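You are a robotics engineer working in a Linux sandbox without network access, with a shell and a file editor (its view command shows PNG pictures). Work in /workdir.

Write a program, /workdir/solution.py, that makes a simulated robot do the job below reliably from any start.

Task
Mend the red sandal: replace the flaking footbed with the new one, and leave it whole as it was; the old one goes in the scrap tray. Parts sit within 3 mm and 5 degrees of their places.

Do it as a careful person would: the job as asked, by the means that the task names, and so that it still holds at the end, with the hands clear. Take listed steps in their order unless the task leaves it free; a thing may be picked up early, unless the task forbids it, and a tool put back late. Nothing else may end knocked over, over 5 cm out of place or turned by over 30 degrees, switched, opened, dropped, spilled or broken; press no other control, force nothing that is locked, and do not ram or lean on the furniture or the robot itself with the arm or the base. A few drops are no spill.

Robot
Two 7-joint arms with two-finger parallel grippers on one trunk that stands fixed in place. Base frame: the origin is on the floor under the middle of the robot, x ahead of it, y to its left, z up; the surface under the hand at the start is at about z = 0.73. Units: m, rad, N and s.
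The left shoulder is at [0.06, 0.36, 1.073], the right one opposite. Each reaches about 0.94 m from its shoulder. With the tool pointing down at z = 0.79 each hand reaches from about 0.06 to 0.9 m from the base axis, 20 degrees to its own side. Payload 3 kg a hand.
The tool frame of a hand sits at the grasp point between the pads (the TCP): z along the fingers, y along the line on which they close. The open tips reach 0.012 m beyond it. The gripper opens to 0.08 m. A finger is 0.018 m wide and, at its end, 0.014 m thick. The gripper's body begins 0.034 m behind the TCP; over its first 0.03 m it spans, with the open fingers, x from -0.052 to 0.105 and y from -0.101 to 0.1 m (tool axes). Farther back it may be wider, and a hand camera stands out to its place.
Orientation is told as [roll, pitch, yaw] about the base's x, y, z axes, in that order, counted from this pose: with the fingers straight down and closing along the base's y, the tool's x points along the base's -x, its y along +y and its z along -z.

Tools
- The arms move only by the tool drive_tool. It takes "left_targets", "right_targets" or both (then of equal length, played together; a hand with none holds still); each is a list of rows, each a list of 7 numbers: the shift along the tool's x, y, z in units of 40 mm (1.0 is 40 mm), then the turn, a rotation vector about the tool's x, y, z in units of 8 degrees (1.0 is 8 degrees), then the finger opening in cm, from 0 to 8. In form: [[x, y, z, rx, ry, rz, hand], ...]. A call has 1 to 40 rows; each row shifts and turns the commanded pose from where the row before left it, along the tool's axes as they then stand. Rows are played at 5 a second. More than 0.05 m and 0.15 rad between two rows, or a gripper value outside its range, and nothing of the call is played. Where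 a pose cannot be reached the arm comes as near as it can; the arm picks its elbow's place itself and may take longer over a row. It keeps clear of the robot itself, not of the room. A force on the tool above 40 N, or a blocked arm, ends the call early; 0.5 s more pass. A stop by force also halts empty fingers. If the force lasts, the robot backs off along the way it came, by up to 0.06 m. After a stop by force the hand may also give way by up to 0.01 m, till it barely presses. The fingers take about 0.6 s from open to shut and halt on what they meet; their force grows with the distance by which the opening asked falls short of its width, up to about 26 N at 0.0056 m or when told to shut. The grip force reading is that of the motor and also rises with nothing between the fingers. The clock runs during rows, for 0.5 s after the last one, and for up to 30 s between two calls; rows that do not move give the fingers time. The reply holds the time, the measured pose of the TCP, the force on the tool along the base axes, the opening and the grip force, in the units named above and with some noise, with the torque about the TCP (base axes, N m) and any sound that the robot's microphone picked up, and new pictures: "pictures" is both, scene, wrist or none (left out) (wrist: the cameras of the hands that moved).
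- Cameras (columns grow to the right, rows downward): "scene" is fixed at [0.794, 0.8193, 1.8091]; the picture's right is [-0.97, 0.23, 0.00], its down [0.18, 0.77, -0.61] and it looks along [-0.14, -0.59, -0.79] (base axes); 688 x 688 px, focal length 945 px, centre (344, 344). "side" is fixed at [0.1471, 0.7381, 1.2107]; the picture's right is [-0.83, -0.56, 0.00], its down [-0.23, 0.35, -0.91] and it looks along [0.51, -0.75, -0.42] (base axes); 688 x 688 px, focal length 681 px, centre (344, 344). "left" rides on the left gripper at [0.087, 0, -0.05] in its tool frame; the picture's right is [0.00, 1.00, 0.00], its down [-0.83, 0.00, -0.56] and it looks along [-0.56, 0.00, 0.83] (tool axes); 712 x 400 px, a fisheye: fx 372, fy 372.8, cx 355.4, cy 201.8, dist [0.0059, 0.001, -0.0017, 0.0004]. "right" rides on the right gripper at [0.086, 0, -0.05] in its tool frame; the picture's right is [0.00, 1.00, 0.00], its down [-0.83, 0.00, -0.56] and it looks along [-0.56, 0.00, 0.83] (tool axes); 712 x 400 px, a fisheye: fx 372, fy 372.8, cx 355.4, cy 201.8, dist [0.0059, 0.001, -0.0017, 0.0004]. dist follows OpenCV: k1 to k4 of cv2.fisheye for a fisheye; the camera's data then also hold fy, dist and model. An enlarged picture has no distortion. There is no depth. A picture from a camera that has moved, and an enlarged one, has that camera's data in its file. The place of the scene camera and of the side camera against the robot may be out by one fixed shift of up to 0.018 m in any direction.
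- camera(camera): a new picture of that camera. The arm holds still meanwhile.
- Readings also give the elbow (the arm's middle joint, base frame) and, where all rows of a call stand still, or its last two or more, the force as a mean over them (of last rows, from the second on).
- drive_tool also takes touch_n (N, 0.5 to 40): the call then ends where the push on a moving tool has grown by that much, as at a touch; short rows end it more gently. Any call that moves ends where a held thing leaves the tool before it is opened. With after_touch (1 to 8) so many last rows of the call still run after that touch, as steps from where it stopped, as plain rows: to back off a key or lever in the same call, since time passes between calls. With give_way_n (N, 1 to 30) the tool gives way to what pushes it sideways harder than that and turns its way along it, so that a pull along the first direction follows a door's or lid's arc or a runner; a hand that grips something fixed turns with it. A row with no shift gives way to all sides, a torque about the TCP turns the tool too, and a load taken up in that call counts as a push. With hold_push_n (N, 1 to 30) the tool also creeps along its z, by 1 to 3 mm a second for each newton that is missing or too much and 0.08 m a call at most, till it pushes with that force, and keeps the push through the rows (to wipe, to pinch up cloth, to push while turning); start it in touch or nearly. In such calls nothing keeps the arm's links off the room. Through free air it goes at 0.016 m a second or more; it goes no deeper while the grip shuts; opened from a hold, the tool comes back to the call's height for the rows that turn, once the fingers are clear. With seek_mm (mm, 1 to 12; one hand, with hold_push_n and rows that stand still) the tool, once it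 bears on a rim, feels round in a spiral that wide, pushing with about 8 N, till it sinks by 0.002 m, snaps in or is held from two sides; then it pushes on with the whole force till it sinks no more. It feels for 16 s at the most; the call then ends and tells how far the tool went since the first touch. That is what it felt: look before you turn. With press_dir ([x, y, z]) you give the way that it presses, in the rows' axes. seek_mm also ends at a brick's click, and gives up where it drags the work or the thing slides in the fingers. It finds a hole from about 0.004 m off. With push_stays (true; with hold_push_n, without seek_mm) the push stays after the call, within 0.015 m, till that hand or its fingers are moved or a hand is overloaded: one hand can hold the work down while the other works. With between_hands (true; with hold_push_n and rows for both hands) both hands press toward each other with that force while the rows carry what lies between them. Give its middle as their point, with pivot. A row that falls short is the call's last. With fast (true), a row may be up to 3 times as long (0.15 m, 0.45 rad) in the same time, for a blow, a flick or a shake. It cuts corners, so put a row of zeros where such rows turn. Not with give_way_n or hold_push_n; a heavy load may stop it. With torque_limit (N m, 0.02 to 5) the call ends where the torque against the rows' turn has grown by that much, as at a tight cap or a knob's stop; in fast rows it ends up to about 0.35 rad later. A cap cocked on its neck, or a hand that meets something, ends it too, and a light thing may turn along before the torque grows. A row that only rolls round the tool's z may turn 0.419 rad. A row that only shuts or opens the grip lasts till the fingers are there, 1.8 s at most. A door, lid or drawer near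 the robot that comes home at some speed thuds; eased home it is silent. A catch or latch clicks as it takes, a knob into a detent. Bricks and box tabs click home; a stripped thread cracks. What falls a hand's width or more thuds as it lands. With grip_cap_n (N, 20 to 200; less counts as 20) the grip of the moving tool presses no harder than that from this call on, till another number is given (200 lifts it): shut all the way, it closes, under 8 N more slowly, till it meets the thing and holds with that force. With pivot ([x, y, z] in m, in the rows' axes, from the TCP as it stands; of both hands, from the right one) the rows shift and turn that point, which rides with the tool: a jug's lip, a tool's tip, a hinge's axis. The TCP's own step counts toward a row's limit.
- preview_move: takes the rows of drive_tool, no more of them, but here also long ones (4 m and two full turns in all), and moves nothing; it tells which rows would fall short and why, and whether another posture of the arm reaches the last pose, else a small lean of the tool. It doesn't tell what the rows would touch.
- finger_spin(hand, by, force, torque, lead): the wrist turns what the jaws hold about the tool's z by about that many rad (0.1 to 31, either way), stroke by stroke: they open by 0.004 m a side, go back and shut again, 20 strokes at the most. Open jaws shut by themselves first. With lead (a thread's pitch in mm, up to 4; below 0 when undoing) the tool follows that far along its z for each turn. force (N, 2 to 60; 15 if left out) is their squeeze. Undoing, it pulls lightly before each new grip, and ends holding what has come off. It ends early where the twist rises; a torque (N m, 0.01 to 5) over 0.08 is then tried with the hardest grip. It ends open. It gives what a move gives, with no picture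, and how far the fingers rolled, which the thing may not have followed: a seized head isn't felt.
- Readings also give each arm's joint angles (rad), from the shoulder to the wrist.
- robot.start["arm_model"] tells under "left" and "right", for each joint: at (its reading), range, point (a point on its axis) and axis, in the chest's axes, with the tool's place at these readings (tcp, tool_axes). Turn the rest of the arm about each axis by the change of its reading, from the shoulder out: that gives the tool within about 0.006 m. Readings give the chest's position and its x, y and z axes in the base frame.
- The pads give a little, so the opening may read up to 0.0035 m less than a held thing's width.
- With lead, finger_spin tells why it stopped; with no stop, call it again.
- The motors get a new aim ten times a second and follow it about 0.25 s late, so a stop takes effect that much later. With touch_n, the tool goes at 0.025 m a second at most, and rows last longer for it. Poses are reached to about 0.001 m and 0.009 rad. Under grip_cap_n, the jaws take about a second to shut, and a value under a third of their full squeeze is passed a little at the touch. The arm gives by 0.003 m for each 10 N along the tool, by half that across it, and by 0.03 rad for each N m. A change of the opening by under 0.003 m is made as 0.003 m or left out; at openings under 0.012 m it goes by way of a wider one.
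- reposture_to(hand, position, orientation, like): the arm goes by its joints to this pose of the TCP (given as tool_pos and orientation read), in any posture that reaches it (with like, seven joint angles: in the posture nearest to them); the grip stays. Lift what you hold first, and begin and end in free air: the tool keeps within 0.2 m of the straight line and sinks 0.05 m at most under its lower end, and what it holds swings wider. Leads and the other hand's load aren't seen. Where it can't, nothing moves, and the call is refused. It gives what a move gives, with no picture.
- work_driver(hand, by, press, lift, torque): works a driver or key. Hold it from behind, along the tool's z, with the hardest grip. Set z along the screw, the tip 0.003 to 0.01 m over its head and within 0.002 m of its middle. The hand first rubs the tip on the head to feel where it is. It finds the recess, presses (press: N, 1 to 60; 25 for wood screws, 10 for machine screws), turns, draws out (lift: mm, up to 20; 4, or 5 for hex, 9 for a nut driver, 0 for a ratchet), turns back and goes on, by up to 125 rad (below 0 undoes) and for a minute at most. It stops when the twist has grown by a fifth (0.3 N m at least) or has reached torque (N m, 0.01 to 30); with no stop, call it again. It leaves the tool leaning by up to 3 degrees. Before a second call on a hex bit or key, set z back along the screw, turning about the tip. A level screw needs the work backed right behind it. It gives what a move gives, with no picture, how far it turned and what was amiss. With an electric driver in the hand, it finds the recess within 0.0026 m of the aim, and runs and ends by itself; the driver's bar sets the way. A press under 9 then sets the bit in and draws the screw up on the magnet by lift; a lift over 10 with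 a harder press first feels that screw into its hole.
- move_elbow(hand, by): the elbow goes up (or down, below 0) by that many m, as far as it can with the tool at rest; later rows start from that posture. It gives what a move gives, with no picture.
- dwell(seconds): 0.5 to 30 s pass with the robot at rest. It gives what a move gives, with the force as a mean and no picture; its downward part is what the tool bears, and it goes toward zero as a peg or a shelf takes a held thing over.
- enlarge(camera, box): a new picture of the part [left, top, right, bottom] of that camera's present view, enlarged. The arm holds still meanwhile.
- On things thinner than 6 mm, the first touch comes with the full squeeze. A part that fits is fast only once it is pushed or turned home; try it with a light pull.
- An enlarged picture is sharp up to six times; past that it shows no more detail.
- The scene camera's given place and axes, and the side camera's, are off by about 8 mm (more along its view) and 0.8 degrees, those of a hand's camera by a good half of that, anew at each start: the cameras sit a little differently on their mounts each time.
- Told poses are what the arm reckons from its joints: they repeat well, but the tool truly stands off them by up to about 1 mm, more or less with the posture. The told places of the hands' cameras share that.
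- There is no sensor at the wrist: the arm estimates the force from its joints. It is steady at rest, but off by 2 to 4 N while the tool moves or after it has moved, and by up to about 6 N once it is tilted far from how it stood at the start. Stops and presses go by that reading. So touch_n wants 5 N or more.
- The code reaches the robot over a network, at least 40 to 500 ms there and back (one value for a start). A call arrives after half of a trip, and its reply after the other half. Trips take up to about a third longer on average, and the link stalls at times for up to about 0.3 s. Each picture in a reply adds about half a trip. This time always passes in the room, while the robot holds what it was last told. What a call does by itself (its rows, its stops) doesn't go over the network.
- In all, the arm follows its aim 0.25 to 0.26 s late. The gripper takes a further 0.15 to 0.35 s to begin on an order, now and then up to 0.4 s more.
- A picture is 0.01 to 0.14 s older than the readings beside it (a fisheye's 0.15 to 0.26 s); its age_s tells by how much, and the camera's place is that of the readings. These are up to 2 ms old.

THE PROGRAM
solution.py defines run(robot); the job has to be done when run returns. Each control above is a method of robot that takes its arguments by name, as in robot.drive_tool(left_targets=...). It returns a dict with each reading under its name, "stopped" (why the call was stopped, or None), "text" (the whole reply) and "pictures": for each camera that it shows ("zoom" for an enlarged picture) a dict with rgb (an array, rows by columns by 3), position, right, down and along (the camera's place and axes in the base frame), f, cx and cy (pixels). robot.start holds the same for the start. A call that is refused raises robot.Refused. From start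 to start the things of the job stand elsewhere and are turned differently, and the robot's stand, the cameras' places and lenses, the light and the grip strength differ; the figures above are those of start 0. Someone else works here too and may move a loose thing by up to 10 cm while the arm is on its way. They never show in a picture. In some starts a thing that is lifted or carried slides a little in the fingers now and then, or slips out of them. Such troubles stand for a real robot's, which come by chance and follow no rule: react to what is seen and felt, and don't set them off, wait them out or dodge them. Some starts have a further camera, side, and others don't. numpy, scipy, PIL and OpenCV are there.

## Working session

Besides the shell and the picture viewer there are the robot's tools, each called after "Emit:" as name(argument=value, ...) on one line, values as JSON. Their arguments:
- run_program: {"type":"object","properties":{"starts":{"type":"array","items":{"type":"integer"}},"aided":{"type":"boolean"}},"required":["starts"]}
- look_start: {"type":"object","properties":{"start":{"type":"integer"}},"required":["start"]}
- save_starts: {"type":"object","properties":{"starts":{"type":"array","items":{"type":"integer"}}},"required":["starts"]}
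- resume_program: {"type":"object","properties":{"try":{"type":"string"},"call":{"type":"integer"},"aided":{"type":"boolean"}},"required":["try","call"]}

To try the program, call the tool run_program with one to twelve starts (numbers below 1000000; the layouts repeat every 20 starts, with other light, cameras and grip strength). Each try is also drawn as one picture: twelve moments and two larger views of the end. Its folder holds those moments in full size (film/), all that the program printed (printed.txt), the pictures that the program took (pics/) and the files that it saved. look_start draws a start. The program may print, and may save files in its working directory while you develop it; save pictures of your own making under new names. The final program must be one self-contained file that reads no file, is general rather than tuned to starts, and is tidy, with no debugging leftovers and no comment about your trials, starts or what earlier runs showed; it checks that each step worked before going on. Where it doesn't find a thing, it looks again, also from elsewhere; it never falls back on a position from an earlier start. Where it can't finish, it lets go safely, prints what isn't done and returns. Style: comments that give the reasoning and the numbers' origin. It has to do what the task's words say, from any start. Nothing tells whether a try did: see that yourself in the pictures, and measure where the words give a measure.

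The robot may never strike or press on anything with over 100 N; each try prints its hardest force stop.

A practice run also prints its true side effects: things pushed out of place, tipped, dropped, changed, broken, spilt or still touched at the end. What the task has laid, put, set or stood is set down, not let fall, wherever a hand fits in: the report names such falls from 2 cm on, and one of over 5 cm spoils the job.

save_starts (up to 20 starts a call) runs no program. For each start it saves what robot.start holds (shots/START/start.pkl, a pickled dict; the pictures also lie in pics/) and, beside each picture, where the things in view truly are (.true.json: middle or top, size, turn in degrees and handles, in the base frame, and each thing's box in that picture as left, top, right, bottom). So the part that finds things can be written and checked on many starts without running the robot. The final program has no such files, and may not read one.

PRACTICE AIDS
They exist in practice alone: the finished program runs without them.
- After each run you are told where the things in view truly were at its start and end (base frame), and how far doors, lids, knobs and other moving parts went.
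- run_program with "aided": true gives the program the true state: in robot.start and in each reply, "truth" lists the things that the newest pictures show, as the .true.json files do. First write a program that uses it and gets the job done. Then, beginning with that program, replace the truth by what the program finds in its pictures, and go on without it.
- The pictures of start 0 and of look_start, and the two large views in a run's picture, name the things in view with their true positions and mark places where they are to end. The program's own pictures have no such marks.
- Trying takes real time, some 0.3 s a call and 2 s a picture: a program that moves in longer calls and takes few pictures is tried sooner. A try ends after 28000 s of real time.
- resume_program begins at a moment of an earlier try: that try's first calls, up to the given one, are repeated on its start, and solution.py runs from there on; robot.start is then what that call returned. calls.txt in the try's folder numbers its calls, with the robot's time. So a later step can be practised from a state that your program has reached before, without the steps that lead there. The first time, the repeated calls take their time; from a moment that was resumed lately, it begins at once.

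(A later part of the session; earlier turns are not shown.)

```bash
cd /workdir; cat src/f_job*
```

```text
# ---------------------------------------------------------------------------------------------
# The job
# ---------------------------------------------------------------------------------------------

# From 70 mm back along the fingers, a gripping place lies in the middle of the hand's picture.
BACK = shift(z=-70 * MM)
# A mesh at its true pose has about half of its outline on edges, a misplaced one under a third.
SEEN, SURE = 0.3, 0.42
# Spreads, shifts then turns. A thing that lies flat is sought this far around where it was:
FLAT = np.array([3 * MM, 3 * MM, 0.7 * MM, 0.15 * DEG, 0.15 * DEG, 2 * DEG])
# In the tool frame, a part sits about as it was gripped, or it has slid between the pads
# and turned about the line that joins them; in the other ways they keep it.
FIRM = np.array([1 * MM, 0.7 * MM, 0.1 * MM, 0.7 * DEG, 1 * DEG, 1 * DEG])
SLID = np.array([3 * MM, 0.7 * MM, 4 * MM, 0.7 * DEG, 4 * DEG, 1 * DEG])
# Points across the top of the tray, which keep a leaning hand's camera from dipping into it.
TRAY_LID = level(np.mgrid[-0.15:0.151:0.015, -0.09:0.091:0.015].reshape(2, -1).T, 0.035)
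NOTHING = np.zeros((0, 3))
ATTEMPTS = 6


class Job:
    def __init__(self, robot):
        readings = dict(robot.start)
        self.hands = self.left, self.right = Hand(robot, readings, 'left'), Hand(robot, readings, 'right')
        self.scene = Scene()
        self.setbacks = Setback, robot.Refused
        self.random = np.random.default_rng(0)
        # How often the present step has failed, and where the sandal stood at first.
        self.attempt, self.home = 0, None

    def other(self, hand):
        return self.right if hand is self.left else self.left

    # ----- getting about

    def is_clear(self, pose, cloud, opening, margin=1.5 * MM):
        """Whether a hand at a pose keeps off the table and off the points of a cloud."""
        boxes = hand_boxes(opening)
        return apply(pose, corners(boxes))[:, 2].min() > self.scene.height and clearance(boxes, pose, cloud) > margin

    def travel(self, hand, goal, land=True):
        """Go up, across and, to land, down to a pose. The way is no higher than it takes to
        pass everything: what slips out of the fingers then has the least way to fall."""
        other = self.other(hand)
        shell = np.concatenate([np.linspace(*corners(box[None]).reshape(2, 4, 3), 8) for box in hand_boxes(other.opening)])
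        cloud = np.vstack([self.scene.cloud(hand.load), apply(other.pose, shell.reshape(-1, 3))])
        boxes = hand_boxes(max(hand.opening, hand.gap))
        if hand.load:
            held = apply(hand.hold, hand.load.mesh.vertices)
            boxes = np.concatenate([boxes, [[held.min(0), held.max(0)]]])
        start, margin = hand.pose, (7 if hand.load else 15) * MM
        for height in min(start[2, 3], goal[2, 3]) + 0.004 * np.arange(36) ** 1.3:
            A, B = (raised(T, max(height - T[2, 3], 0)) for T in (start, goal))
            if all(clearance(boxes, T, cloud) > margin for T in [A] + hand.path(A, B, 15 * MM)):
                return hand.move(A, B, goal if land else B)
        raise Setback(f'the {hand.name} hand finds no clear way')

    def rest(self, hand):
        """Take an idle hand up and to its own side. At this reach the upper arm stands upright,
        so that the elbow stays over the shoulder whatever its roll."""
        home = shift(0.57, hand.side * 0.34, TABLE_HEIGHT + 0.28) @ pointing(hand.easy_yaw)
        if distance(hand.pose, home) > 0.02:
            self.travel(hand, home)
            hand.swing_elbow()

    # ----- seeing

    def look(self, hand, thing=None):
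        """Views from where the hand is, with a closer one of a thing that is small."""
        if hand.load:
            self.scene.put(hand.load, hand.pose @ hand.hold)
        return hand.look(thing.mesh, thing.pose) if thing else hand.look()

    def survey(self):
        """Pictures of the whole table from 0.42 m. The hands stay above 1.03 m, over the
        leaflet, and apart. The fingers hide other spots each time, and others at each attempt."""
        views = []
        for hand in self.hands:
            yaw = -hand.side * (self.attempt % 3) * 20 * DEG
            for x, y, elevation in ((0.82, 0.18, 70), (0.62, 0.32, 85), (0.40, 0.24, 85)) if not hand.load else ():
                self.travel(hand, aimed([x, hand.side * y, TABLE_HEIGHT], yaw, elevation * DEG, 0.42))
                views += hand.look()
        return views

    def look_around(self, hand, thing):
        """Views of a thing from 0.28 m and from three sides, as far as the hand gets there."""
        views = []
        self.rest(self.other(hand))
        for yaw in np.array([45, -45, -135]) + (self.attempt % 3 and self.random.uniform(-30, 30)):
            pose = aimed(thing.centre, hand.side * yaw * DEG, 70 * DEG, 0.28)
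            if self.is_clear(pose, self.scene.cloud(), hand.opening, 0.02) and hand.can_reach([pose]):
                self.travel(hand, pose)
                hand.swing_elbow()
                views += self.look(hand, thing)
        return views

    def detect(self, thing, views, heights, reach=np.inf, loose=False):
        """Search pictures for a thing that lies at about one of the heights over the table and
        within reach of where it was. A loose one may lie askew or have toppled. Returns the best
        pose and its support."""
        scene, mesh = self.scene, thing.mesh
        pitch = np.clip(mesh.radius / 8, 4 * MM, 15 * MM)
        places = np.mgrid[0.2:1.0:pitch, -0.7:0.7:pitch].reshape(2, -1).T
        if reach < np.inf:
            places = places[np.linalg.norm(places - thing.pose[:2, 3], axis=1) < reach + pitch]
        for twin in scene.caps if thing in scene.caps else ():
            if twin is not thing:
                places = places[np.linalg.norm(places - twin.centre[:2], axis=1) > 10 * MM]
        places = np.vstack([level(places, scene.height + height) for height in heights])
        if thing.round:
            # It makes much the same spot however it lies, which spares the search elsewhere.
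            spots = [pose[:3, 3] for _, pose in candidates(mesh, views, np.eye(4), [0], places, 5)]
            places = places[cKDTree(spots).query(places)[0] < 12 * MM]
        stride = max(10 * DEG, pitch / mesh.radius)
        spreads = [np.array([pitch / 2, pitch / 2, 3 * MM, 0.1 * DEG, 0.1 * DEG, 0.4 * stride]),
                   np.array([pitch / 2, pitch / 2, 6 * MM, 6 * DEG, 6 * DEG, 0.4 * stride])][:1 + loose]
        guesses = [(0.0, scene.sandal.pose @ thing.seat)] if loose else []
        for rest in thing.rests:
            symmetry = thing.symmetry if abs(rest[2, 2]) > 0.99 else 1
            guesses += candidates(mesh, views, rest, np.arange(0, 2 * np.pi / symmetry, stride), places, 3)
        others = scene.shapes(thing) if loose else []
        fits = [(*fit_tightest(mesh, pose, views, spreads, shift(*apply(pose, mesh.centre)), others), score)
                for score, pose in guesses if score > -np.inf]
        pose, support, _ = max(fits, key=lambda f: f[1] + 0.2 * f[2] / len(views))
        if thing.pose is not None and lean(pose) < 45 * DEG:
            # Of the turns that look alike, it keeps the one nearest to what it had.
            pose = min((pose @ turn(z=2 * np.pi * k / thing.symmetry) for k in range(thing.symmetry)),
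                       key=lambda T: abs(wrap(heading(T) - heading(thing.pose))))
        return pose, support

    def track(self, thing, views):
        """Correct a thing's pose by new views; a seated part goes with the whole sandal. The
        tray shows hardly more than its rim, which does not tell its height."""
        scene = self.scene
        thing = scene.sandal if thing in scene.seated else thing
        pose, spread = thing.pose, FLAT * [1, 1, 1, 1, 1, not thing.round]
        if thing is scene.tray:
            pose, spread = shift(*pose[:2, 3], scene.height) @ turn(z=heading(pose)), FLAT * [1, 1, 0, 0, 0, 1]
        pose, support = fit(thing.mesh, pose, views, spread, others=scene.shapes(thing))
        thing.lost = support < SEEN
        if thing.lost:
            raise Setback(f'{thing.name} is not where it was')
        scene.put(thing, pose)

    def get_bearings(self, sandal):
        """Find the things, learn how the cameras sit, and map the table."""
        scene = self.scene
        views = self.survey()
        for hand in self.hands:
            own = [view for view in views if view.camera is hand.camera]
            hand.camera.learn_tint(own)
            calibrate(own)
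        for thing, height in ((sandal, 0), (scene.tray, 0), (scene.new, 16 * MM)):
            pose, support = self.detect(thing, views, [height])
            if support < SEEN:
                raise Setback(f'{thing.name} is not to be seen')
            scene.put(thing, pose)
        scene.map_table(views)
        # Seen from opposite sides, an error in a camera's axes cannot pass for a shift.
        close = [view for hand in self.hands for view in self.look_around(hand, sandal)]
        if len(close) < 4:
            raise Setback('the sandal cannot be seen from enough sides')
        pose = calibrate(close, sandal.mesh, sandal.pose)
        if any(fit(sandal.mesh, pose, [view], FLAT / 5)[1] < SEEN for view in close):
            raise Setback('the pictures do not agree on the sandal')
        scene.height = pose[2, 3]
        scene.put(sandal, shift(*pose[:3, 3]) @ turn(z=heading(pose)))
        self.track(scene.tray, views)
        self.track(scene.new, views)
        self.home, scene.stand = sandal.pose, scene.new.pose

    # ----- gripping

    def choose(self, part, targets, grips, hands=None, avoid=NOTHING):
        """The first target, with the best hand and grip, for which the hand fits and reaches
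        at both ends. At the target it also keeps off the points to avoid. Best is an early grip
        with 5 mm of room, a wrist far from its stops, and the hand on whose side the work is.
        If a step keeps failing, chance varies the choice."""
        cloud = self.scene.cloud(part)
        usable = [(0.1 * rank + (not self.is_clear(part.pose @ grip, cloud, part.opening, 5 * MM))
                   + (self.attempt > 1) * self.random.random(), grip)
                  for rank, grip in enumerate(grips) if self.is_clear(part.pose @ grip, cloud, part.opening)]
        cloud, previews = np.vstack([cloud, avoid]), 0
        for target in islice(targets, 600 if usable else 0):
            def cost(option):
                hand, rank, grip = option
                middle = (part.pose[1, 3] + target[1, 3]) / 2 - self.scene.sandal.pose[1, 3]
                twist = max(abs(hand.angles(T @ grip)[2] - hand.easy_yaw) for T in (part.pose, target))
                return rank + 2 * max(twist - 100 * DEG, 0) + 20 * max(-hand.side * middle, 0)

            for hand, _, grip in sorted(((hand, *option) for hand in hands or self.hands for option in usable), key=cost):
                if previews < 40 and self.is_clear(target @ grip, cloud, part.opening):
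                    previews += 1
                    self.rest(self.other(hand))
                    if hand.can_reach([part.pose @ grip @ BACK, part.pose @ grip, target @ grip]):
                        return hand, grip, target
        raise Setback(f'no grip on {part.name} serves')

    def take_hold(self, hand, part, grip):
        """Look at a part from above its grip, go down on it and shut the fingers. Where the
        other hand is to come close, the elbow goes out to make room for its forearm."""
        hand.opening = part.opening
        self.travel(hand, part.pose @ grip @ BACK)
        hand.swing_elbow(0.5 if self.scene.is_fast(part) else 0)
        self.track(part, self.look(hand, None if part in self.scene.seated else part))
        pose = part.pose @ grip
        hand.move(pose @ shift(z=-55 * MM))
        if hand.creep(pose):
            raise Setback(f'something is in the way at {part.name}')
        hand.settle(pose, 0.8 * MM)
        hand.set_fingers(0)
        if abs(hand.gap - part.width) > 4 * MM:
            raise Setback(f'the fingers missed {part.name}')
        hand.load, hand.hold = part, inv(hand.pose) @ part.pose

    def hold_down(self, holder, cap):
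        """Bear on the toe strap with shut fingertips, leaning away from the hand at the cap.
        The nearer to the cap, the less the sandal levers; this leaves 12 mm between the hands."""
        x, y = (0, -6) if cap.seat[0, 3] > 0 else (-7, 8)
        tilt = (35 + 6 * (self.attempt % 2)) * DEG
        spot = (self.scene.toe.pose @ shift(x * MM, -holder.side * y * MM, 41 * MM)
                @ pointing(-holder.side * 90 * DEG, tilt) @ shift(-9 * MM, 0, -FINGERTIP))
        holder.opening = 0
        self.travel(holder, spot @ BACK)
        holder.move(spot @ shift(z=-15 * MM))
        holder.move(raised(spot, 2 * MM), stride=4 * MM)
        if holder.press(9, 12 * MM) < 6:
            raise Setback('the sandal cannot be held down')

    def pick(self, part, targets, grips=None, avoid=NOTHING):
        """Grip a part and draw it straight up, 2 mm past the posts' tips; returns the hand and
        the target that it can bring the part to. A cap holds on with about 10 N, more than the
        sandal weighs, so the other hand holds the sandal down meanwhile."""
        scene, fast, hands = self.scene, self.scene.is_fast(part), None
        if fast:
            part.pose = scene.sandal.pose @ part.seat
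            grips, hands = part.grips[:1], [self.left if part.seat[1, 3] > 0 else self.right]
        hand, grip, target = self.choose(part, targets, grips or part.grips, hands, avoid)
        self.take_hold(hand, part, grip)
        holder = self.other(hand)
        if fast:
            self.hold_down(holder, part)
        low, hand.sounds = hand.pose, ''
        stopped = hand.drive(hand.path(low, raised(low, 17 * MM), 2 * MM))
        if fast and part in scene.seated and 'pop' not in hand.sounds:
            hand.creep(low)
            raise Setback(f'{part.name} did not pop off')
        if stopped:
            raise Setback(f'{part.name} did not come up')
        scene.set_seated(part, False)
        if fast:
            holder.move(holder.pose @ BACK)
            self.rest(holder)
        if abs(hand.gap - part.width) > 5 * MM:
            raise Setback(f'{part.name} slipped in the fingers')
        return hand, target

    def see_hold(self, hand, views):
        """Measure how the part sits in the fingers; returns whether it is seen there. The foam
        pad is squashed to their opening, which reads 1.4 mm less than the width they hold."""
        scene, part, tool = self.scene, hand.load, views[0].tool
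        squash = np.diag([1, (hand.gap + 1.4 * MM) / (36 * MM) if part is scene.pad else 1, 1, 1])
        for spreads in ((FIRM, SLID), (SLID, SLID * [3, 1, 2, 1, 4, 1])):
            pose, support = fit_tightest(part.mesh, tool @ squash @ hand.hold, views, spreads, tool @ squash,
< truncated lines 265-269 >
...             return True
        return False

    def let_go(self, hand):
        """Open, back off along the fingers and look at the part from there."""
        part = hand.load
        self.scene.put(part, hand.pose @ hand.hold)
        hand.load = None
        hand.set_fingers(part.opening)
        hand.move(hand.pose @ BACK, stride=15 * MM)
        return self.look(hand, part)

    # ----- moving parts

    def hover(self, hand, base, place):
        """Bring the held part over a place on the sandal or the tray, 7 mm higher than posts
        and rim, and measure both. The new footbed will hide the sole, so it stops short first."""
        part = hand.load

        def over():
            return raised(base.pose @ place, 41 * MM - place[2, 3]) @ inv(hand.hold)

        if part is self.scene.new:
            self.travel(hand, shift(y=hand.side * 0.11) @ over(), land=False)
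            views = self.look(hand)
            self.see_hold(hand, views)
            self.track(base, views)
        self.travel(hand, over())
        views = self.look(hand, part)
        if not self.see_hold(hand, views):
            raise Setback(f'{part.name} is not to be seen in the fingers')
        if part is not self.scene.new:
            self.track(base, views)
        if not self.is_clear(base.pose @ place @ inv(hand.hold), self.scene.cloud(part), part.opening, 0):
            raise Setback(f'{part.name} has slid too far in the fingers')
        hand.move(over())
        hand.settle(over(), 0.35 * MM)

    def free_places(self, part):
        """Poses on bare table with 30 mm of room around the part, the nearest first. A strap
        is too tall to pass a footbed over, so it keeps off the lane between tray and new footbed."""
        scene = self.scene
        room = scene.room(part)
        places = level(np.mgrid[0.28:0.8:0.015, -0.6:0.6:0.015].reshape(2, -1).T, scene.height)
        places = places[room(places) > 30 * MM]
        cost = np.linalg.norm(places - part.pose[:3, 3], axis=1)
        if part in (scene.toe, scene.ankle):
            lane = np.linspace(scene.sandal.pose[:3, 3], [scene.tray.pose[:3, 3], scene.new.pose[:3, 3]], 30)
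            cost += 4 * np.maximum(0.18 - cKDTree(lane.reshape(-1, 3)).query(places)[0], 0)
        upright = turn(z=heading(part.pose))
        outline = apply(upright, part.mesh.cloud[::len(part.mesh.cloud) // 100 + 1])
        for place in places[np.argsort(cost)]:
            if room(outline + place).min() > 30 * MM:
                for yaw in (0, 90, -90) if part.round else (0,):
                    yield shift(*place) @ upright @ turn(z=yaw * DEG)

    def tray_places(self, part):
        """Poses along the middle of the tray, the lesser turn first. The fingertips reach 6.5 mm
        below a footbed, so it is let go 9 mm over the tray's floor, which is 4 mm thick."""
        return sorted((self.scene.tray.pose @ shift(z=13 * MM) @ turn(z=yaw) for yaw in (0, np.pi)),
                      key=lambda T: angle(T, part.pose))

    def put_down(self, hand, target):
        """Lower the held part to 1 mm over a pose, or till it or the hand is about to touch."""
        part = hand.load

        def release():
            pose = raised(target, MM) @ inv(hand.hold)
            lowest = apply(pose, corners(hand_boxes(part.opening)))[:, 2].min()
            return raised(pose, max(self.scene.height + MM - lowest, 0))

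        self.travel(hand, raised(release(), 10 * MM))
        self.see_hold(hand, self.look(hand, part))
        hand.creep(release())
        views = self.let_go(hand)
        part.pose = target
        return views

    def set_aside(self, part):
        """Take a part off the sandal and stand it on the table."""
        hand, target = self.pick(part, self.free_places(part), avoid=apply(self.scene.tray.pose, TRAY_LID))
        self.track(part, self.put_down(hand, target))

    def scrap(self, part):
        """Lay the old footbed in the tray."""
        tray = self.scene.tray
        if self.scene.is_scrapped():
            return
        hand, target = self.pick(part, self.tray_places(part))
        place = inv(tray.pose) @ target
        self.hover(hand, tray, place)
        views = self.put_down(hand, tray.pose @ place)
        part.pose = tray.pose @ raised(place, -9 * MM)
        self.track(part, views)
        self.track(tray, views)
        if not self.scene.is_scrapped():
            raise Setback(f'{part.name} does not lie in the tray')

    def put_on(self, part):
        """Lower a part onto its posts, or the pad into its hole; press a cap till it clicks."""
        scene, sandal = self.scene, self.scene.sandal
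        if part in scene.seated:
            return
        turns = sorted(wrap(np.arange(part.symmetry) * 2 * np.pi / part.symmetry), key=abs) if part.round else [0]
        hand, target = self.pick(part, [sandal.pose @ part.seat @ turn(z=a) for a in turns])
        place = inv(sandal.pose) @ target
        self.hover(hand, sandal, place)
        goal = sandal.pose @ place @ inv(hand.hold)
        if part in scene.caps:
            hand.sounds = ''
            hand.creep(raised(goal, 2.5 * MM))
            if distance(hand.pose, goal) > 5 * MM:
                raise Setback(f'{part.name} missed its post')
            force = hand.press(20, 12 * MM, until='snap')
            # The arm has given by 0.3 mm for each newton, and would jump when the fingers open.
            hand.move(raised(hand.pose, max(force, 0) * 0.3 * MM))
            if 'snap' not in hand.sounds:
                raise Setback(f'{part.name} did not click')
        else:
            hand.creep(goal)
            if distance(hand.pose, goal) > 4 * MM:
                raise Setback(f'{part.name} does not go down on its seat')
        views = self.let_go(hand)
        scene.set_seated(part, True)
        self.track(part, views)
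        spread = np.array([1 * MM, 1 * MM, 1.5 * MM, 1.5 * DEG, 1.5 * DEG, 1 * DEG * (not part.round)])
        part.pose, support = fit(part.mesh, part.pose, views, spread, others=scene.shapes(part))
        good = support > SEEN and scene.sits_right(part)
        scene.put(sandal, sandal.pose)
        if not good:
            raise Setback(f'{part.name} does not seem to sit right')

    # ----- sliding the sandal

    def rooms(self, stations):
        """The room around the sandal at stations (x, y, yaw)."""
        sandal = self.scene.sandal
        outline = sandal.mesh.cloud[::25, :2] @ [1, 1j]
        points = outline * np.exp(1j * stations[..., 2:]) + stations[..., :1] + 1j * stations[..., 1:2]
        return self.scene.room(sandal)(np.stack([points.real, points.imag], -1)).min(-1)

    def route(self, goal):
        """Poses of the sandal on a way with one bend that keeps clear of everything."""
        pose = self.scene.sandal.pose
        start = np.array([*pose[:2, 3], heading(pose)])
        end = np.array([*goal[:2, 3], wrap(heading(goal), start[2])])
        bends = start + self.random.random((150, 3)) * (end - start) + self.random.normal(size=(150, 3)) * [0.04, 0.04, 0.1]
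        ways = np.concatenate([np.linspace(start, bends, 15), np.linspace(bends, end, 15)]).swapaxes(0, 1)
        rooms = self.rooms(ways)
        lengths = np.linalg.norm(np.diff(ways, axis=1) * [1, 1, 0.1], axis=2).sum(1)
        best = np.argmin(50 * (np.maximum(0.03 - rooms, 0) ** 2).sum(1) + 0.2 * lengths)
        if rooms[best].min() < min(8 * MM, rooms[best, [0, -1]].min() - MM):
            raise Setback('there is no clear way for the sandal')
        return [shift(x, y, pose[2, 3]) @ turn(z=yaw) for x, y, yaw in ways[best]]

    def slide(self, sandal, goal):
        """Guide the sandal over the table by its toe strap, without lifting it."""
        hand, grip, _ = self.choose(sandal, [goal], sandal.grips)
        self.take_hold(hand, sandal, grip)
        stages = [hand.pose] + [T @ inv(hand.hold) for T in self.route(goal)]
        hand.follow([T for A, B in zip(stages, stages[1:]) for T in hand.path(A, B, 12 * MM)])
        self.track(sandal, self.let_go(hand))

    def turn_to_work(self, sandal):
        """Toe away from the robot and near its middle, so that each hand has a side to itself."""
        stations = level(np.mgrid[0.44:0.7:0.01, -0.12:0.125:0.01].reshape(2, -1).T, 0)
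        merit = np.minimum(self.rooms(stations), 0.06) - 0.2 * np.hypot(stations[:, 0] - 0.5, stations[:, 1])
        self.slide(sandal, shift(*stations[merit.argmax(), :2], self.scene.height))

    def put_back(self, sandal):
        """Back to where it stood, unless someone has moved something there meanwhile."""
        if self.rooms(np.array([*self.home[:2, 3], heading(self.home)])) > 3 * MM:
            self.slide(sandal, self.home)

    # ----- setbacks

    def back_off(self, hand):
        """Free a hand of all but a part that it carries. A part that is down on its seat stays
        there, since a cap that has clicked unheard would take the sandal along."""
        scene, part = self.scene, hand.load
        if part:
            scene.put(part, hand.pose @ hand.hold)
            if hand.gap > 1.5 * MM and part is not scene.sandal and scene.misfit(part)[0] > 5 * MM:
                scene.set_seated(part, False)
                return
        hand.load = None
        if hand.opening == 0 and hand.gap > 1.5 * MM:
            hand.set_fingers(min(hand.gap + 16 * MM, 80 * MM))
        if hand.pose[2, 3] < scene.height + 0.12:
            hand.drive(hand.path(hand.pose, hand.pose @ BACK, 15 * MM))

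    def unload(self, hand):
        """Put a carried part down: a footbed on its stand or in the tray, others on the table."""
        scene, part = self.scene, hand.load
        self.rest(self.other(hand))
        cloud = scene.cloud(part)
        berths = [scene.stand] if part is scene.new else self.tray_places(part) if part is scene.old else []
        for target in berths + list(islice(self.free_places(part), 60)):
            pose = raised(target, 10 * MM) @ inv(hand.hold)
            if self.is_clear(pose, cloud, part.opening) and hand.can_reach([pose]):
                return self.put_down(hand, target)
        raise Setback(f'there is nowhere to put {part.name}')

    def find(self, thing):
        """Look for a thing within 0.16 m of where it was, since it may have been moved by 0.1 m
        or have fallen; failing that, all over the table. Then look at it closely. A part may lie
        on the table, the tray's floor or the stand, or on the sole and its posts."""
        scene, loose = self.scene, thing in self.scene.parts
        heights = (2 * MM, 24 * MM) if loose else (0,)

        def looks():
            views = []
            for hand in sorted(self.hands, key=lambda hand: -hand.side * thing.centre[1]):
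                if len(views) < 2 and not hand.load:
                    views += self.look_around(hand, thing)
            return views or self.survey()

        clicked = thing in scene.seated
        if loose:
            scene.set_seated(thing, False)
        views = looks()
        pose, support = self.detect(thing, views, heights, 0.16, loose)
        if support < SURE:
            pose, support = max((pose, support), self.detect(thing, views + self.survey(), heights, np.inf, loose),
                                key=lambda found: found[1])
        before = thing.pose
        scene.put(thing, pose)
        views = looks()
        pose, support = self.detect(thing, views, heights, 10 * MM, loose)
        scene.put(thing, pose if support > SEEN else before)
        if support < SEEN:
            raise Setback(f'{thing.name} is not to be found')
        if loose and scene.misfit(thing)[0] < 10 * MM:
            self.track(scene.sandal, views)
            scene.set_seated(thing, scene.sits_right(thing) and (clicked or thing not in scene.caps))
        elif not loose:
            self.track(thing, views)

    def stand_up(self, part):
        """Turn a toppled part back about the line between the pads. Near the table the hand can
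        lean 20 degrees towards its camera and 40 away from it, so a lying part comes to within
        30 degrees of upright, and settles on its base from there."""
        fall = np.arctan2(-part.pose[2, 0], part.pose[2, 2])
        ways = [shift(*part.mesh.centre) @ turn(y=-fall) @ grip for grip in grips((0, 0, 0), (0, 180), (-40, 20), (0,))]
        tipped = part.mesh.toppled(fall - np.clip(fall, -60 * DEG, 60 * DEG))
        hand, target = self.pick(part, (raised(place, 2 * MM) @ tipped for place in self.free_places(part)), ways)
        self.put_down(hand, target)
        self.find(part)

    def recover(self, thing):
        """Get both hands free and learn again where the sandal and a thing are."""
        scene = self.scene
        for hand in self.hands:
            self.back_off(hand)
        if self.home is None:
            return
        scene.sandal.lost |= thing is scene.sandal or thing in scene.seated
        for base in (scene.sandal, scene.tray):
            if base.lost:
                self.find(base)
        for hand in self.hands:
            if hand.load:
                self.unload(hand)
        if thing is not scene.sandal:
            self.find(thing)
            for _ in range(3):
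                if lean(thing.pose) > 50 * DEG:
                    self.stand_up(thing)

    # ----- the whole

    def insist(self, action, thing):
        """Do a step, and after a setback recover and repeat it. Returns whether it got done."""
        for attempt in range(ATTEMPTS):
            self.attempt = attempt
            try:
                if attempt:
                    self.recover(thing)
                action(thing)
                return True
            except self.setbacks as setback:
                print(f'Setback: {setback}.')
        return False

    def clear_hands(self):
        """Put down what is held and take both hands away, as far as that can be done."""
        for move in (self.back_off, lambda hand: hand.load and self.unload(hand), self.rest):
            for hand in self.hands:
                with suppress(*self.setbacks):
                    move(hand)

    def mend(self):
        """The caps hold the straps, and the pad's peg goes through the footbed into the sole."""
        scene = self.scene
        steps = ([('find', self.get_bearings, scene.sandal), ('turn', self.turn_to_work, scene.sandal)]
                 + [('take off', self.set_aside, part) for part in scene.caps + [scene.ankle, scene.toe, scene.pad]]
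                 + [('throw out', self.scrap, scene.old)]
                 + [('put on', self.put_on, part) for part in [scene.new, scene.pad, scene.toe, scene.ankle] + scene.caps[::-1]]
                 + [('put back', self.put_back, scene.sandal)])
        while steps and self.insist(*steps[0][1:]):
            steps.pop(0)
        self.clear_hands()
        print('Not done: ' + ', '.join(f'{verb} {thing.name}' for verb, _, thing in steps) if steps else 'Done.')


def run(robot):
    Job(robot).mend()
```

```bash
cd /workdir; sed -n 258,275p src/f_job.py; cat src/a_geom.py src/b_parts.py
```

```text
    def see_hold(self, hand, views):
        """Measure how the part sits in the fingers; returns whether it is seen there. The foam
        pad is squashed to their opening, which reads 1.4 mm less than the width they hold."""
        scene, part, tool = self.scene, hand.load, views[0].tool
        squash = np.diag([1, (hand.gap + 1.4 * MM) / (36 * MM) if part is scene.pad else 1, 1, 1])
        for spreads in ((FIRM, SLID), (SLID, SLID * [3, 1, 2, 1, 4, 1])):
            pose, support = fit_tightest(part.mesh, tool @ squash @ hand.hold, views, spreads, tool @ squash,
                                         scene.shapes(part, scene.sandal))
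            if support > SEEN:
                hand.hold = inv(tool @ squash) @ pose
                part.pose = tool @ hand.hold
                return True
        return False

    def let_go(self, hand):
        """Open, back off along the fingers and look at the part from there."""
        part = hand.load
        self.scene.put(part, hand.pose @ hand.hold)
from contextlib import suppress
from itertools import islice

import cv2
import numpy as np
from scipy.ndimage import gaussian_filter1d
from scipy.spatial import Delaunay, cKDTree
from scipy.spatial.transform import Rotation

MM = 1e-3
DEG = np.pi / 180
UP = np.array([0.0, 0.0, 1.0])
TABLE_HEIGHT = 0.73


# ---------------------------------------------------------------------------------------------
# Poses: 4 x 4 matrices, metres
# ---------------------------------------------------------------------------------------------

def shift(x=0.0, y=0.0, z=0.0):
    T = np.eye(4)
    T[:3, 3] = x, y, z
    return T


def turn(x=0.0, y=0.0, z=0.0):
    """Turn by a rotation vector."""
    T = np.eye(4)
    T[:3, :3] = Rotation.from_rotvec([x, y, z]).as_matrix()
    return T


def step(d):
    """Three shifts and a rotation vector as a pose."""
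    return shift(*d[:3]) @ turn(*d[3:6])


def inv(T):
    return np.linalg.inv(T)


def apply(T, points):
    return np.asarray(points) @ T[:3, :3].T + T[:3, 3]


def unit(v):
    return v / np.maximum(np.linalg.norm(v, axis=-1, keepdims=True), 1e-12)


def wrap(angle, middle=0.0):
    return (angle - middle + np.pi) % (2 * np.pi) - np.pi + middle


def heading(T):
    """The yaw, taken from the y axis, which stays level when a part topples."""
    return np.arctan2(-T[0, 1], T[1, 1])


def lean(T):
    """Angle between a pose's z axis and the vertical."""
    return np.arccos(np.clip(T[2, 2], -1, 1))


def distance(A, B):
    return np.linalg.norm(A[:3, 3] - B[:3, 3])


def angle(A, B):
    return Rotation.from_matrix(A[:3, :3].T @ B[:3, :3]).magnitude()


# ---------------------------------------------------------------------------------------------
# Meshes. A solid is (vertices in mm, triangles, a colour for each triangle).
# ---------------------------------------------------------------------------------------------

# Paints. BLANK faces take up room and hide things, but their edges are not looked for.
ANY, RED, CREAM, BROWN, BLUE, BRASS, GREY, DARK, WHITE, TABLE, BLANK = range(11)


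def loft(rings, colours, closed=False, ends=None):
    """Skin over cross-sections (sections x points x 3). The colours broadcast over
    (section, point); ends that do not join up are capped with fans."""
    rings = np.asarray(rings, float)
    n, m = rings.shape[:2]
    i, j = np.meshgrid(np.arange(n if closed else n - 1), np.arange(m), indexing='ij')
    a, b = i * m + j, i * m + (j + 1) % m
    c, d = (i + 1) % n * m + (j + 1) % m, (i + 1) % n * m + j
    faces = np.concatenate([np.stack([a, b, c], -1), np.stack([a, c, d], -1)]).reshape(-1, 3)
    colours = np.broadcast_to(colours, i.shape)
    paint = np.tile(colours.ravel(), 2)
    vertices = rings.reshape(-1, 3)
    if not closed:
        k, last = np.arange(m), (n - 1) * m
        vertices = np.vstack([vertices, rings[0].mean(0), rings[-1].mean(0)])
        faces = np.vstack([faces, np.c_[(k + 1) % m, k, np.full(m, n * m)],
                           np.c_[last + k, last + (k + 1) % m, np.full(m, n * m + 1)]])
        paint = np.r_[paint, np.repeat(ends or colours[[0, -1], 0], m)]
    return vertices, faces, paint


def circle(x, y, radius, n=20):
    a = np.arange(n) * 2 * np.pi / n
    return np.c_[x + radius * np.cos(a), y + radius * np.sin(a)]


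def level(outline, z):
    return np.c_[outline, np.full(len(outline), z)]


def lathe(profile, colour, x=0.0, y=0.0, n=24):
    """Round solid from (radius, height) pairs."""
    return loft([level(circle(x, y, r, n), z) for r, z in profile], colour)


def block(x, y, z, colour):
    outline = [(x[0], y[0]), (x[1], y[0]), (x[1], y[1]), (x[0], y[1])]
    return loft([level(outline, z[0]), level(outline, z[1])], colour)


def plate(outline, holes, z, top, side):
    """Flat solid with holes between two heights; all outlines run anticlockwise."""
    loops = [np.asarray(outline, float)] + [hole[::-1] for hole in holes]
    points = np.vstack(loops)
    n = len(points)
    triangles = Delaunay(points).simplices
    contours = [loop.astype(np.float32) for loop in loops]
    inside = [sum(cv2.pointPolygonTest(c, tuple(middle), False) > 0 for c in contours) == 1
              for middle in points[triangles].mean(1)]
    triangles = triangles[inside]
    first = np.cumsum([0] + [len(loop) for loop in loops])
    a = np.arange(n)
    b = np.concatenate([np.roll(a[lo:hi], -1) for lo, hi in zip(first, first[1:])])
    faces = np.vstack([triangles + n, triangles[:, ::-1], np.c_[a, b, b + n], np.c_[a, b + n, a + n]])
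    paint = np.r_[np.full(2 * len(triangles), top), np.full(2 * n, side)]
    return np.vstack([level(points, z[0]), level(points, z[1])]), faces, paint


def moved(solid, x=0.0, y=0.0, z=0.0):
    return (solid[0] + [x, y, z],) + solid[1:]


def mirrored(solid):
    return (solid[0] * [1, -1, 1],) + solid[1:]


class Mesh:
    """Solids joined into one rigid shape, with points along its edges (for fitting it to
    pictures) and over its skin (for the search by colour and for clearance)."""

    def __init__(self, solids, spacing, creases=False):
        self.solids = solids
        vertices, faces, count = [], [], 0
        for v, f, _ in solids:
            outward = np.linalg.det(v[f]).sum() > 0
            vertices.append(v * MM)
            faces.append((f if outward else f[:, ::-1]) + count)
            count += len(v)
        self.vertices, self.faces = np.vstack(vertices), np.vstack(faces)
        self.paint = np.concatenate([solid[2] for solid in solids])
        corners = self.vertices[self.faces]
        cross = np.cross(corners[:, 1] - corners[:, 0], corners[:, 2] - corners[:, 0])
        self.normals, self.middles = unit(cross), corners.mean(1)
        self.centre = (self.vertices.min(0) + self.vertices.max(0)) / 2
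        self.radius = np.linalg.norm(self.vertices - self.centre, axis=1).max()
        self._sample_edges(spacing * MM, creases)
        self._sample_skin(corners, np.linalg.norm(cross, axis=1))
        points = np.vstack([self.vertices, self.points, self.skin])
        self.cloud = points[np.unique(np.round(points / (3 * MM)), axis=0, return_index=True)[1]]

    def toppled(self, pitch):
        """The pose in which it rests on z = 0, turned by an angle about its y axis."""
        T = turn(y=pitch)
        return shift(self.centre[0] - apply(T, self.centre)[0], 0, -apply(T, self.vertices)[:, 2].min()) @ T

    def _sample_edges(self, spacing, creases):
        ends = np.sort(self.faces[:, [[0, 1], [1, 2], [2, 0]]].reshape(-1, 2), axis=1)
        order = np.lexsort(ends.T)
        twin = np.flatnonzero((ends[order[1:]] == ends[order[:-1]]).all(1))
        ends, sides = ends[order[twin]], np.c_[order[twin], order[twin + 1]] // 3
        bend = (self.normals[sides[:, 0]] * self.normals[sides[:, 1]]).sum(1)
        painted = (self.paint[sides[:, 0]] != self.paint[sides[:, 1]]) | (creases & (bend < np.cos(35 * DEG)))
        keep = (painted | (bend < np.cos(2 * DEG))) & (self.paint[sides] != BLANK).all(1)
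        ends, sides, painted = ends[keep], sides[keep], painted[keep]
        along = self.vertices[ends[:, 1]] - self.vertices[ends[:, 0]]
        length = np.linalg.norm(along, axis=1)
        count = np.ceil(length / spacing + 1e-9).astype(int)
        edge = np.repeat(np.arange(len(ends)), count)
        part = np.concatenate([(np.arange(k) + 0.5) / k for k in count])
        self.points = self.vertices[ends[edge, 0]] + part[:, None] * along[edge]
        self.tangents, self.sides = unit(along)[edge], sides[edge]
        self.lengths, self.painted = (length / count)[edge], painted[edge]

    def _sample_skin(self, corners, areas, n=1500):
        random = np.random.default_rng(0)
        self.skin_faces = random.choice(len(areas), n, p=areas / areas.sum())
        self.skin = np.einsum('nk,nkj->nj', random.dirichlet([1, 1, 1], n), corners[self.skin_faces])


def hidden(points, triangles):
    """Which points, in a camera's frame, lie more than 0.7 mm behind one of the triangles."""
    a, b, c = triangles[:, 0], triangles[:, 1], triangles[:, 2]
    normal = np.cross(b - a, c - a)
    offset = (normal * a).sum(1)
    facing = offset < 0
    a, b, c, normal, offset = (v[facing] for v in (a, b, c, normal, offset))
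    rays = unit(points)
    within = np.ones((len(points), len(a)), bool)
    for p, q in ((a, b), (b, c), (c, a)):
        within &= rays @ np.cross(p, q).T <= 0
    i, j = np.nonzero(within)
    depth = offset[j] / np.minimum((rays[i] * normal[j]).sum(1), -1e-20)
    covered = np.zeros(len(points), bool)
    covered[i[depth < np.linalg.norm(points[i], axis=1) - 0.7 * MM]] = True
    return covered
# ---------------------------------------------------------------------------------------------
# The things of the job. All sizes are in mm and were measured in the hand cameras' pictures.
# Each thing's origin is the middle of its underside; x points to the toe.
# ---------------------------------------------------------------------------------------------

POSTS = [(-60, 49), (55, 58), (-60, -49), (55, -58)]
SOLE_TOP, FOOTBED_TOP, TAB_TOP = 19, 24, 27
OUTLINE = np.array([pair.split(',') for pair in """
    122.5,7.1 120.9,12.4 117.3,18.2 111.3,24.6 103.2,31.6 96,36.5 88.3,40.6 80.5,43.1
    72.5,44.4 68.8,46.6 67.1,49.2 65.7,51.7 65.2,59.8 63.9,63.4 61.7,65.6 59.4,67.4 54.4,68.5
    49.3,66.8 45.9,63.5 44.5,59.6 44.3,52.4 43.6,49.3 42,46.3 39.2,44.1 1.3,30.7 -16.7,25.7
    -26.2,23.8 -36.9,24.1 -42.4,25.3 -46.1,27.1 -48.1,30.1 -49.5,33.2 -49.4,49.5 -50.9,54.3
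    -53.7,57.2 -57.1,59.1 -60.4,59.4 -64.2,58.7 -67.1,56.5 -69.5,53.6 -70.4,49.9 -70.8,41.4
    -72.4,38.5 -74.7,35.7 -79.5,34.1 -92.2,34.3 -99,33 -106.3,29.8 -112.9,24.3 -117.2,18.8
    -120.2,12.8 -122.3,4.9 -122.5,-2.4 -121.6,-8.5 -119.5,-14.5 -116.5,-19.9 -112.1,-25.2
    -106.1,-30 -98.8,-33.1 -91.6,-34.3 -79.5,-34.1 -75.2,-35.6 -73,-37.9 -71,-40.9 -70.4,-50
    -69.6,-53.6 -66.7,-56.9 -63.8,-58.8 -60.8,-59.4 -57.8,-59.2 -54.9,-58 -52.5,-56.3
    -50.9,-54 -49.6,-50.9 -49.5,-39.5 -48.2,-35.3 -46.1,-32.9 -43.3,-30.8 -40,-30.3
    -36.4,-30.1 -25,-31.9 38.2,-45.6 41.1,-47.4 43.3,-50.5 44.3,-53.5 44.6,-60.2 46.5,-64.5
    50.4,-67.4 55.3,-68.6 60.6,-66.9 62.7,-64.9 64.5,-62.6 65.5,-59 65.5,-48.7 67.8,-43.8
    71.4,-41.3 80.5,-38.3 87.7,-34.8 94.8,-30.1 102.9,-23.1 110.6,-15.3 117.7,-6.3 121.4,0.8
    """.split()], float)


def subdivided(outline, longest):
    return np.vstack([np.linspace(a, b, int(np.linalg.norm(b - a) // longest) + 1, endpoint=False)
                      for a, b in zip(outline, np.roll(outline, -1, axis=0))])


def post_solid(x=0.0, y=0.0):
    return lathe([(2.8, 0), (2.8, 12), (1.5, 15)], BRASS, x, y, n=12)


def sole_solids():
    """The footbed's outline with a scalloped waist, on a thin dark outsole, with four posts."""
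    x, y = subdivided(OUTLINE, 6).T
    waist = np.where((x > -45) & (x < 40), 20.8 + (x + 10) ** 2 / 75, np.inf)
    outline = np.c_[x, np.clip(y, -waist, waist)]
    return ([plate(outline, [], (4, SOLE_TOP), BROWN, RED), block((-105, 90), (-19, 19), (0, 4), BLANK)]
            + [moved(post_solid(*post), z=SOLE_TOP) for post in POSTS])


def footbed_solids(paint):
    holes = [circle(x, y, 3.5, 12) for x, y in POSTS] + [circle(-90, 0, 8.9)]
    vertices, faces, paints = plate(subdivided(OUTLINE, 9), holes, (0.2, 4.9), paint, ANY)
    toe = (vertices[faces, 0].mean(1) > 66) & (paints == paint)
    return [(vertices, faces, np.where(toe, RED, paints))]


def tab_solids(x, y, root, back, front):
    """A strap's two flat tabs, each with a hole for a post at (x, +-y)."""
    a = np.linspace(0.15, np.pi - 0.15, 11)
    end = np.c_[x + 10.5 * np.cos(a), y + 10.5 * np.sin(a)]
    outline = subdivided(np.vstack([[(back, root), (front, root)], end]), 8)
    tab = plate(outline, [circle(x, y, 3.55, 12)], (0, 3), RED, RED)
    return [tab, mirrored(tab)]


def toe_strap_solids():
    """An arch that widens towards its top, with a pale stripe down the middle."""
    u = np.linspace(0, np.pi, 29)
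    u -= 0.175 * np.sin(4 * u)
    y, z = 45 * np.sign(np.cos(u)) * abs(np.cos(u)) ** 0.66, 40.7 * abs(np.sin(u)) ** 0.85
    along = unit(np.gradient(np.c_[y, z], axis=0))
    inner = np.c_[y - 2.2 * along[:, 1], np.maximum(z + 2.2 * along[:, 0], 0)]
    half = 14.6 + 4.4 * z / 40.7
    rings = [np.c_[k * half, y, z] for k in (-1, -0.34, 0.34, 1)] + [np.c_[k * half, inner] for k in (1, -1)]
    return [loft(np.stack(rings, 1), [RED, WHITE, RED, RED, DARK, RED])] + tab_solids(0, 58, 44, -14.8, 14.8)


def band_solid(path, z, closed=False):
    """Upright leather, 1.9 mm thick and lined inside, along an anticlockwise path."""
    along = unit(np.roll(path, -1, axis=0) - np.roll(path, 1, axis=0) if closed else np.gradient(path, axis=0))
    inner = path - 1.9 * along[:, ::-1] * [1, -1]
    rings = [level(path, z[0]), level(path, z[1]), level(inner, z[1]), level(inner, z[0])]
    return loft(np.stack(rings, 1), [RED, RED, DARK, RED], closed)


def ankle_strap_solids():
    """A heel cup, two uprights and an oval ring with a buckle."""
    ring = band_solid(circle(0, 0, 1, 36) * [41.2, 31.2] + [1, 0], (52, 64), closed=True)
    heel = circle(0, 0, 1, 36)[9:28] * [37.6, 33.1] + [-3.9, 0]
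    cup = band_solid(np.vstack([[(32, 30.9), (2, 33)], heel, [(2, -33), (32, -30.9)]]), (0, 23.7))
    upright = loft([level([(x, y), (x + 14, y), (x + 14, y - 1.9), (x, y - 1.9)], z)
                    for x, y, z in [(-3.4, 32.9, 23.7), (-5.4, 32, 52)]], [RED, RED, DARK, RED], ends=(BLANK, BLANK))
    buckle = block((7, 26), (-36, -30), (49, 65), BLANK)
    return [ring, cup, upright, mirrored(upright), buckle] + tab_solids(18, 49, 31, 2.6, 33.1)


def tray_solids():
    """A shallow pan with a rolled rim. Its foot is rounded and in shadow, so it shows no edge."""
    def rim(inset, z):
        corner = circle(135, 78.5, 14 - inset, 16)[:5]
        return level(np.vstack([corner, corner[::-1] * [-1, 1], -corner, corner[::-1] * [1, -1]]), z)
    rings = [rim(9, 0), rim(1.5, 25), rim(0, 27), rim(1.5, 29), rim(4, 29), rim(11, 4)]
    return [loft(rings, [[BLANK]] + [[GREY]] * 4, ends=(GREY, GREY))]


def finger_solids():
    """One finger in the tool frame, its pad's face at y = 0: a dark pad on a white shank."""
    corner = circle(4, 6.6, 4.8, 16)[:5]
    half = np.vstack([[(8.8, -6.2)], corner])
    profile = np.vstack([half, half[::-1] * [-1, 1]])
    n = len(profile)
    tip = loft([np.insert(profile, 1, y, axis=1) for y in (0, 9.3, 14.1)],
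               [[DARK] * n, [WHITE] * (n - 1) + [BLANK]], ends=(DARK, WHITE))
    shank = loft([level([(-9, a), (9, a), (9, b), (-9, b)], z) for a, b, z in [(8.3, 16, -6.3), (20, 36, -34)]], BLANK)
    return [tip, shank]


CAP_PROFILE = [(0.3, 8), (2.9, 8), (2.9, 0), (6.8, 0), (6.8, 8), (6.6, 10.1), (3.6, 11.7), (0.5, 12.1)]
PAD_PROFILE = [(8, 0), (8, 5), (17.7, 5), (17.9, 13.6), (10, 14.6), (1, 15)]

FINGER = Mesh(finger_solids(), 1.0)
POST = Mesh([post_solid()], 0.7)
```

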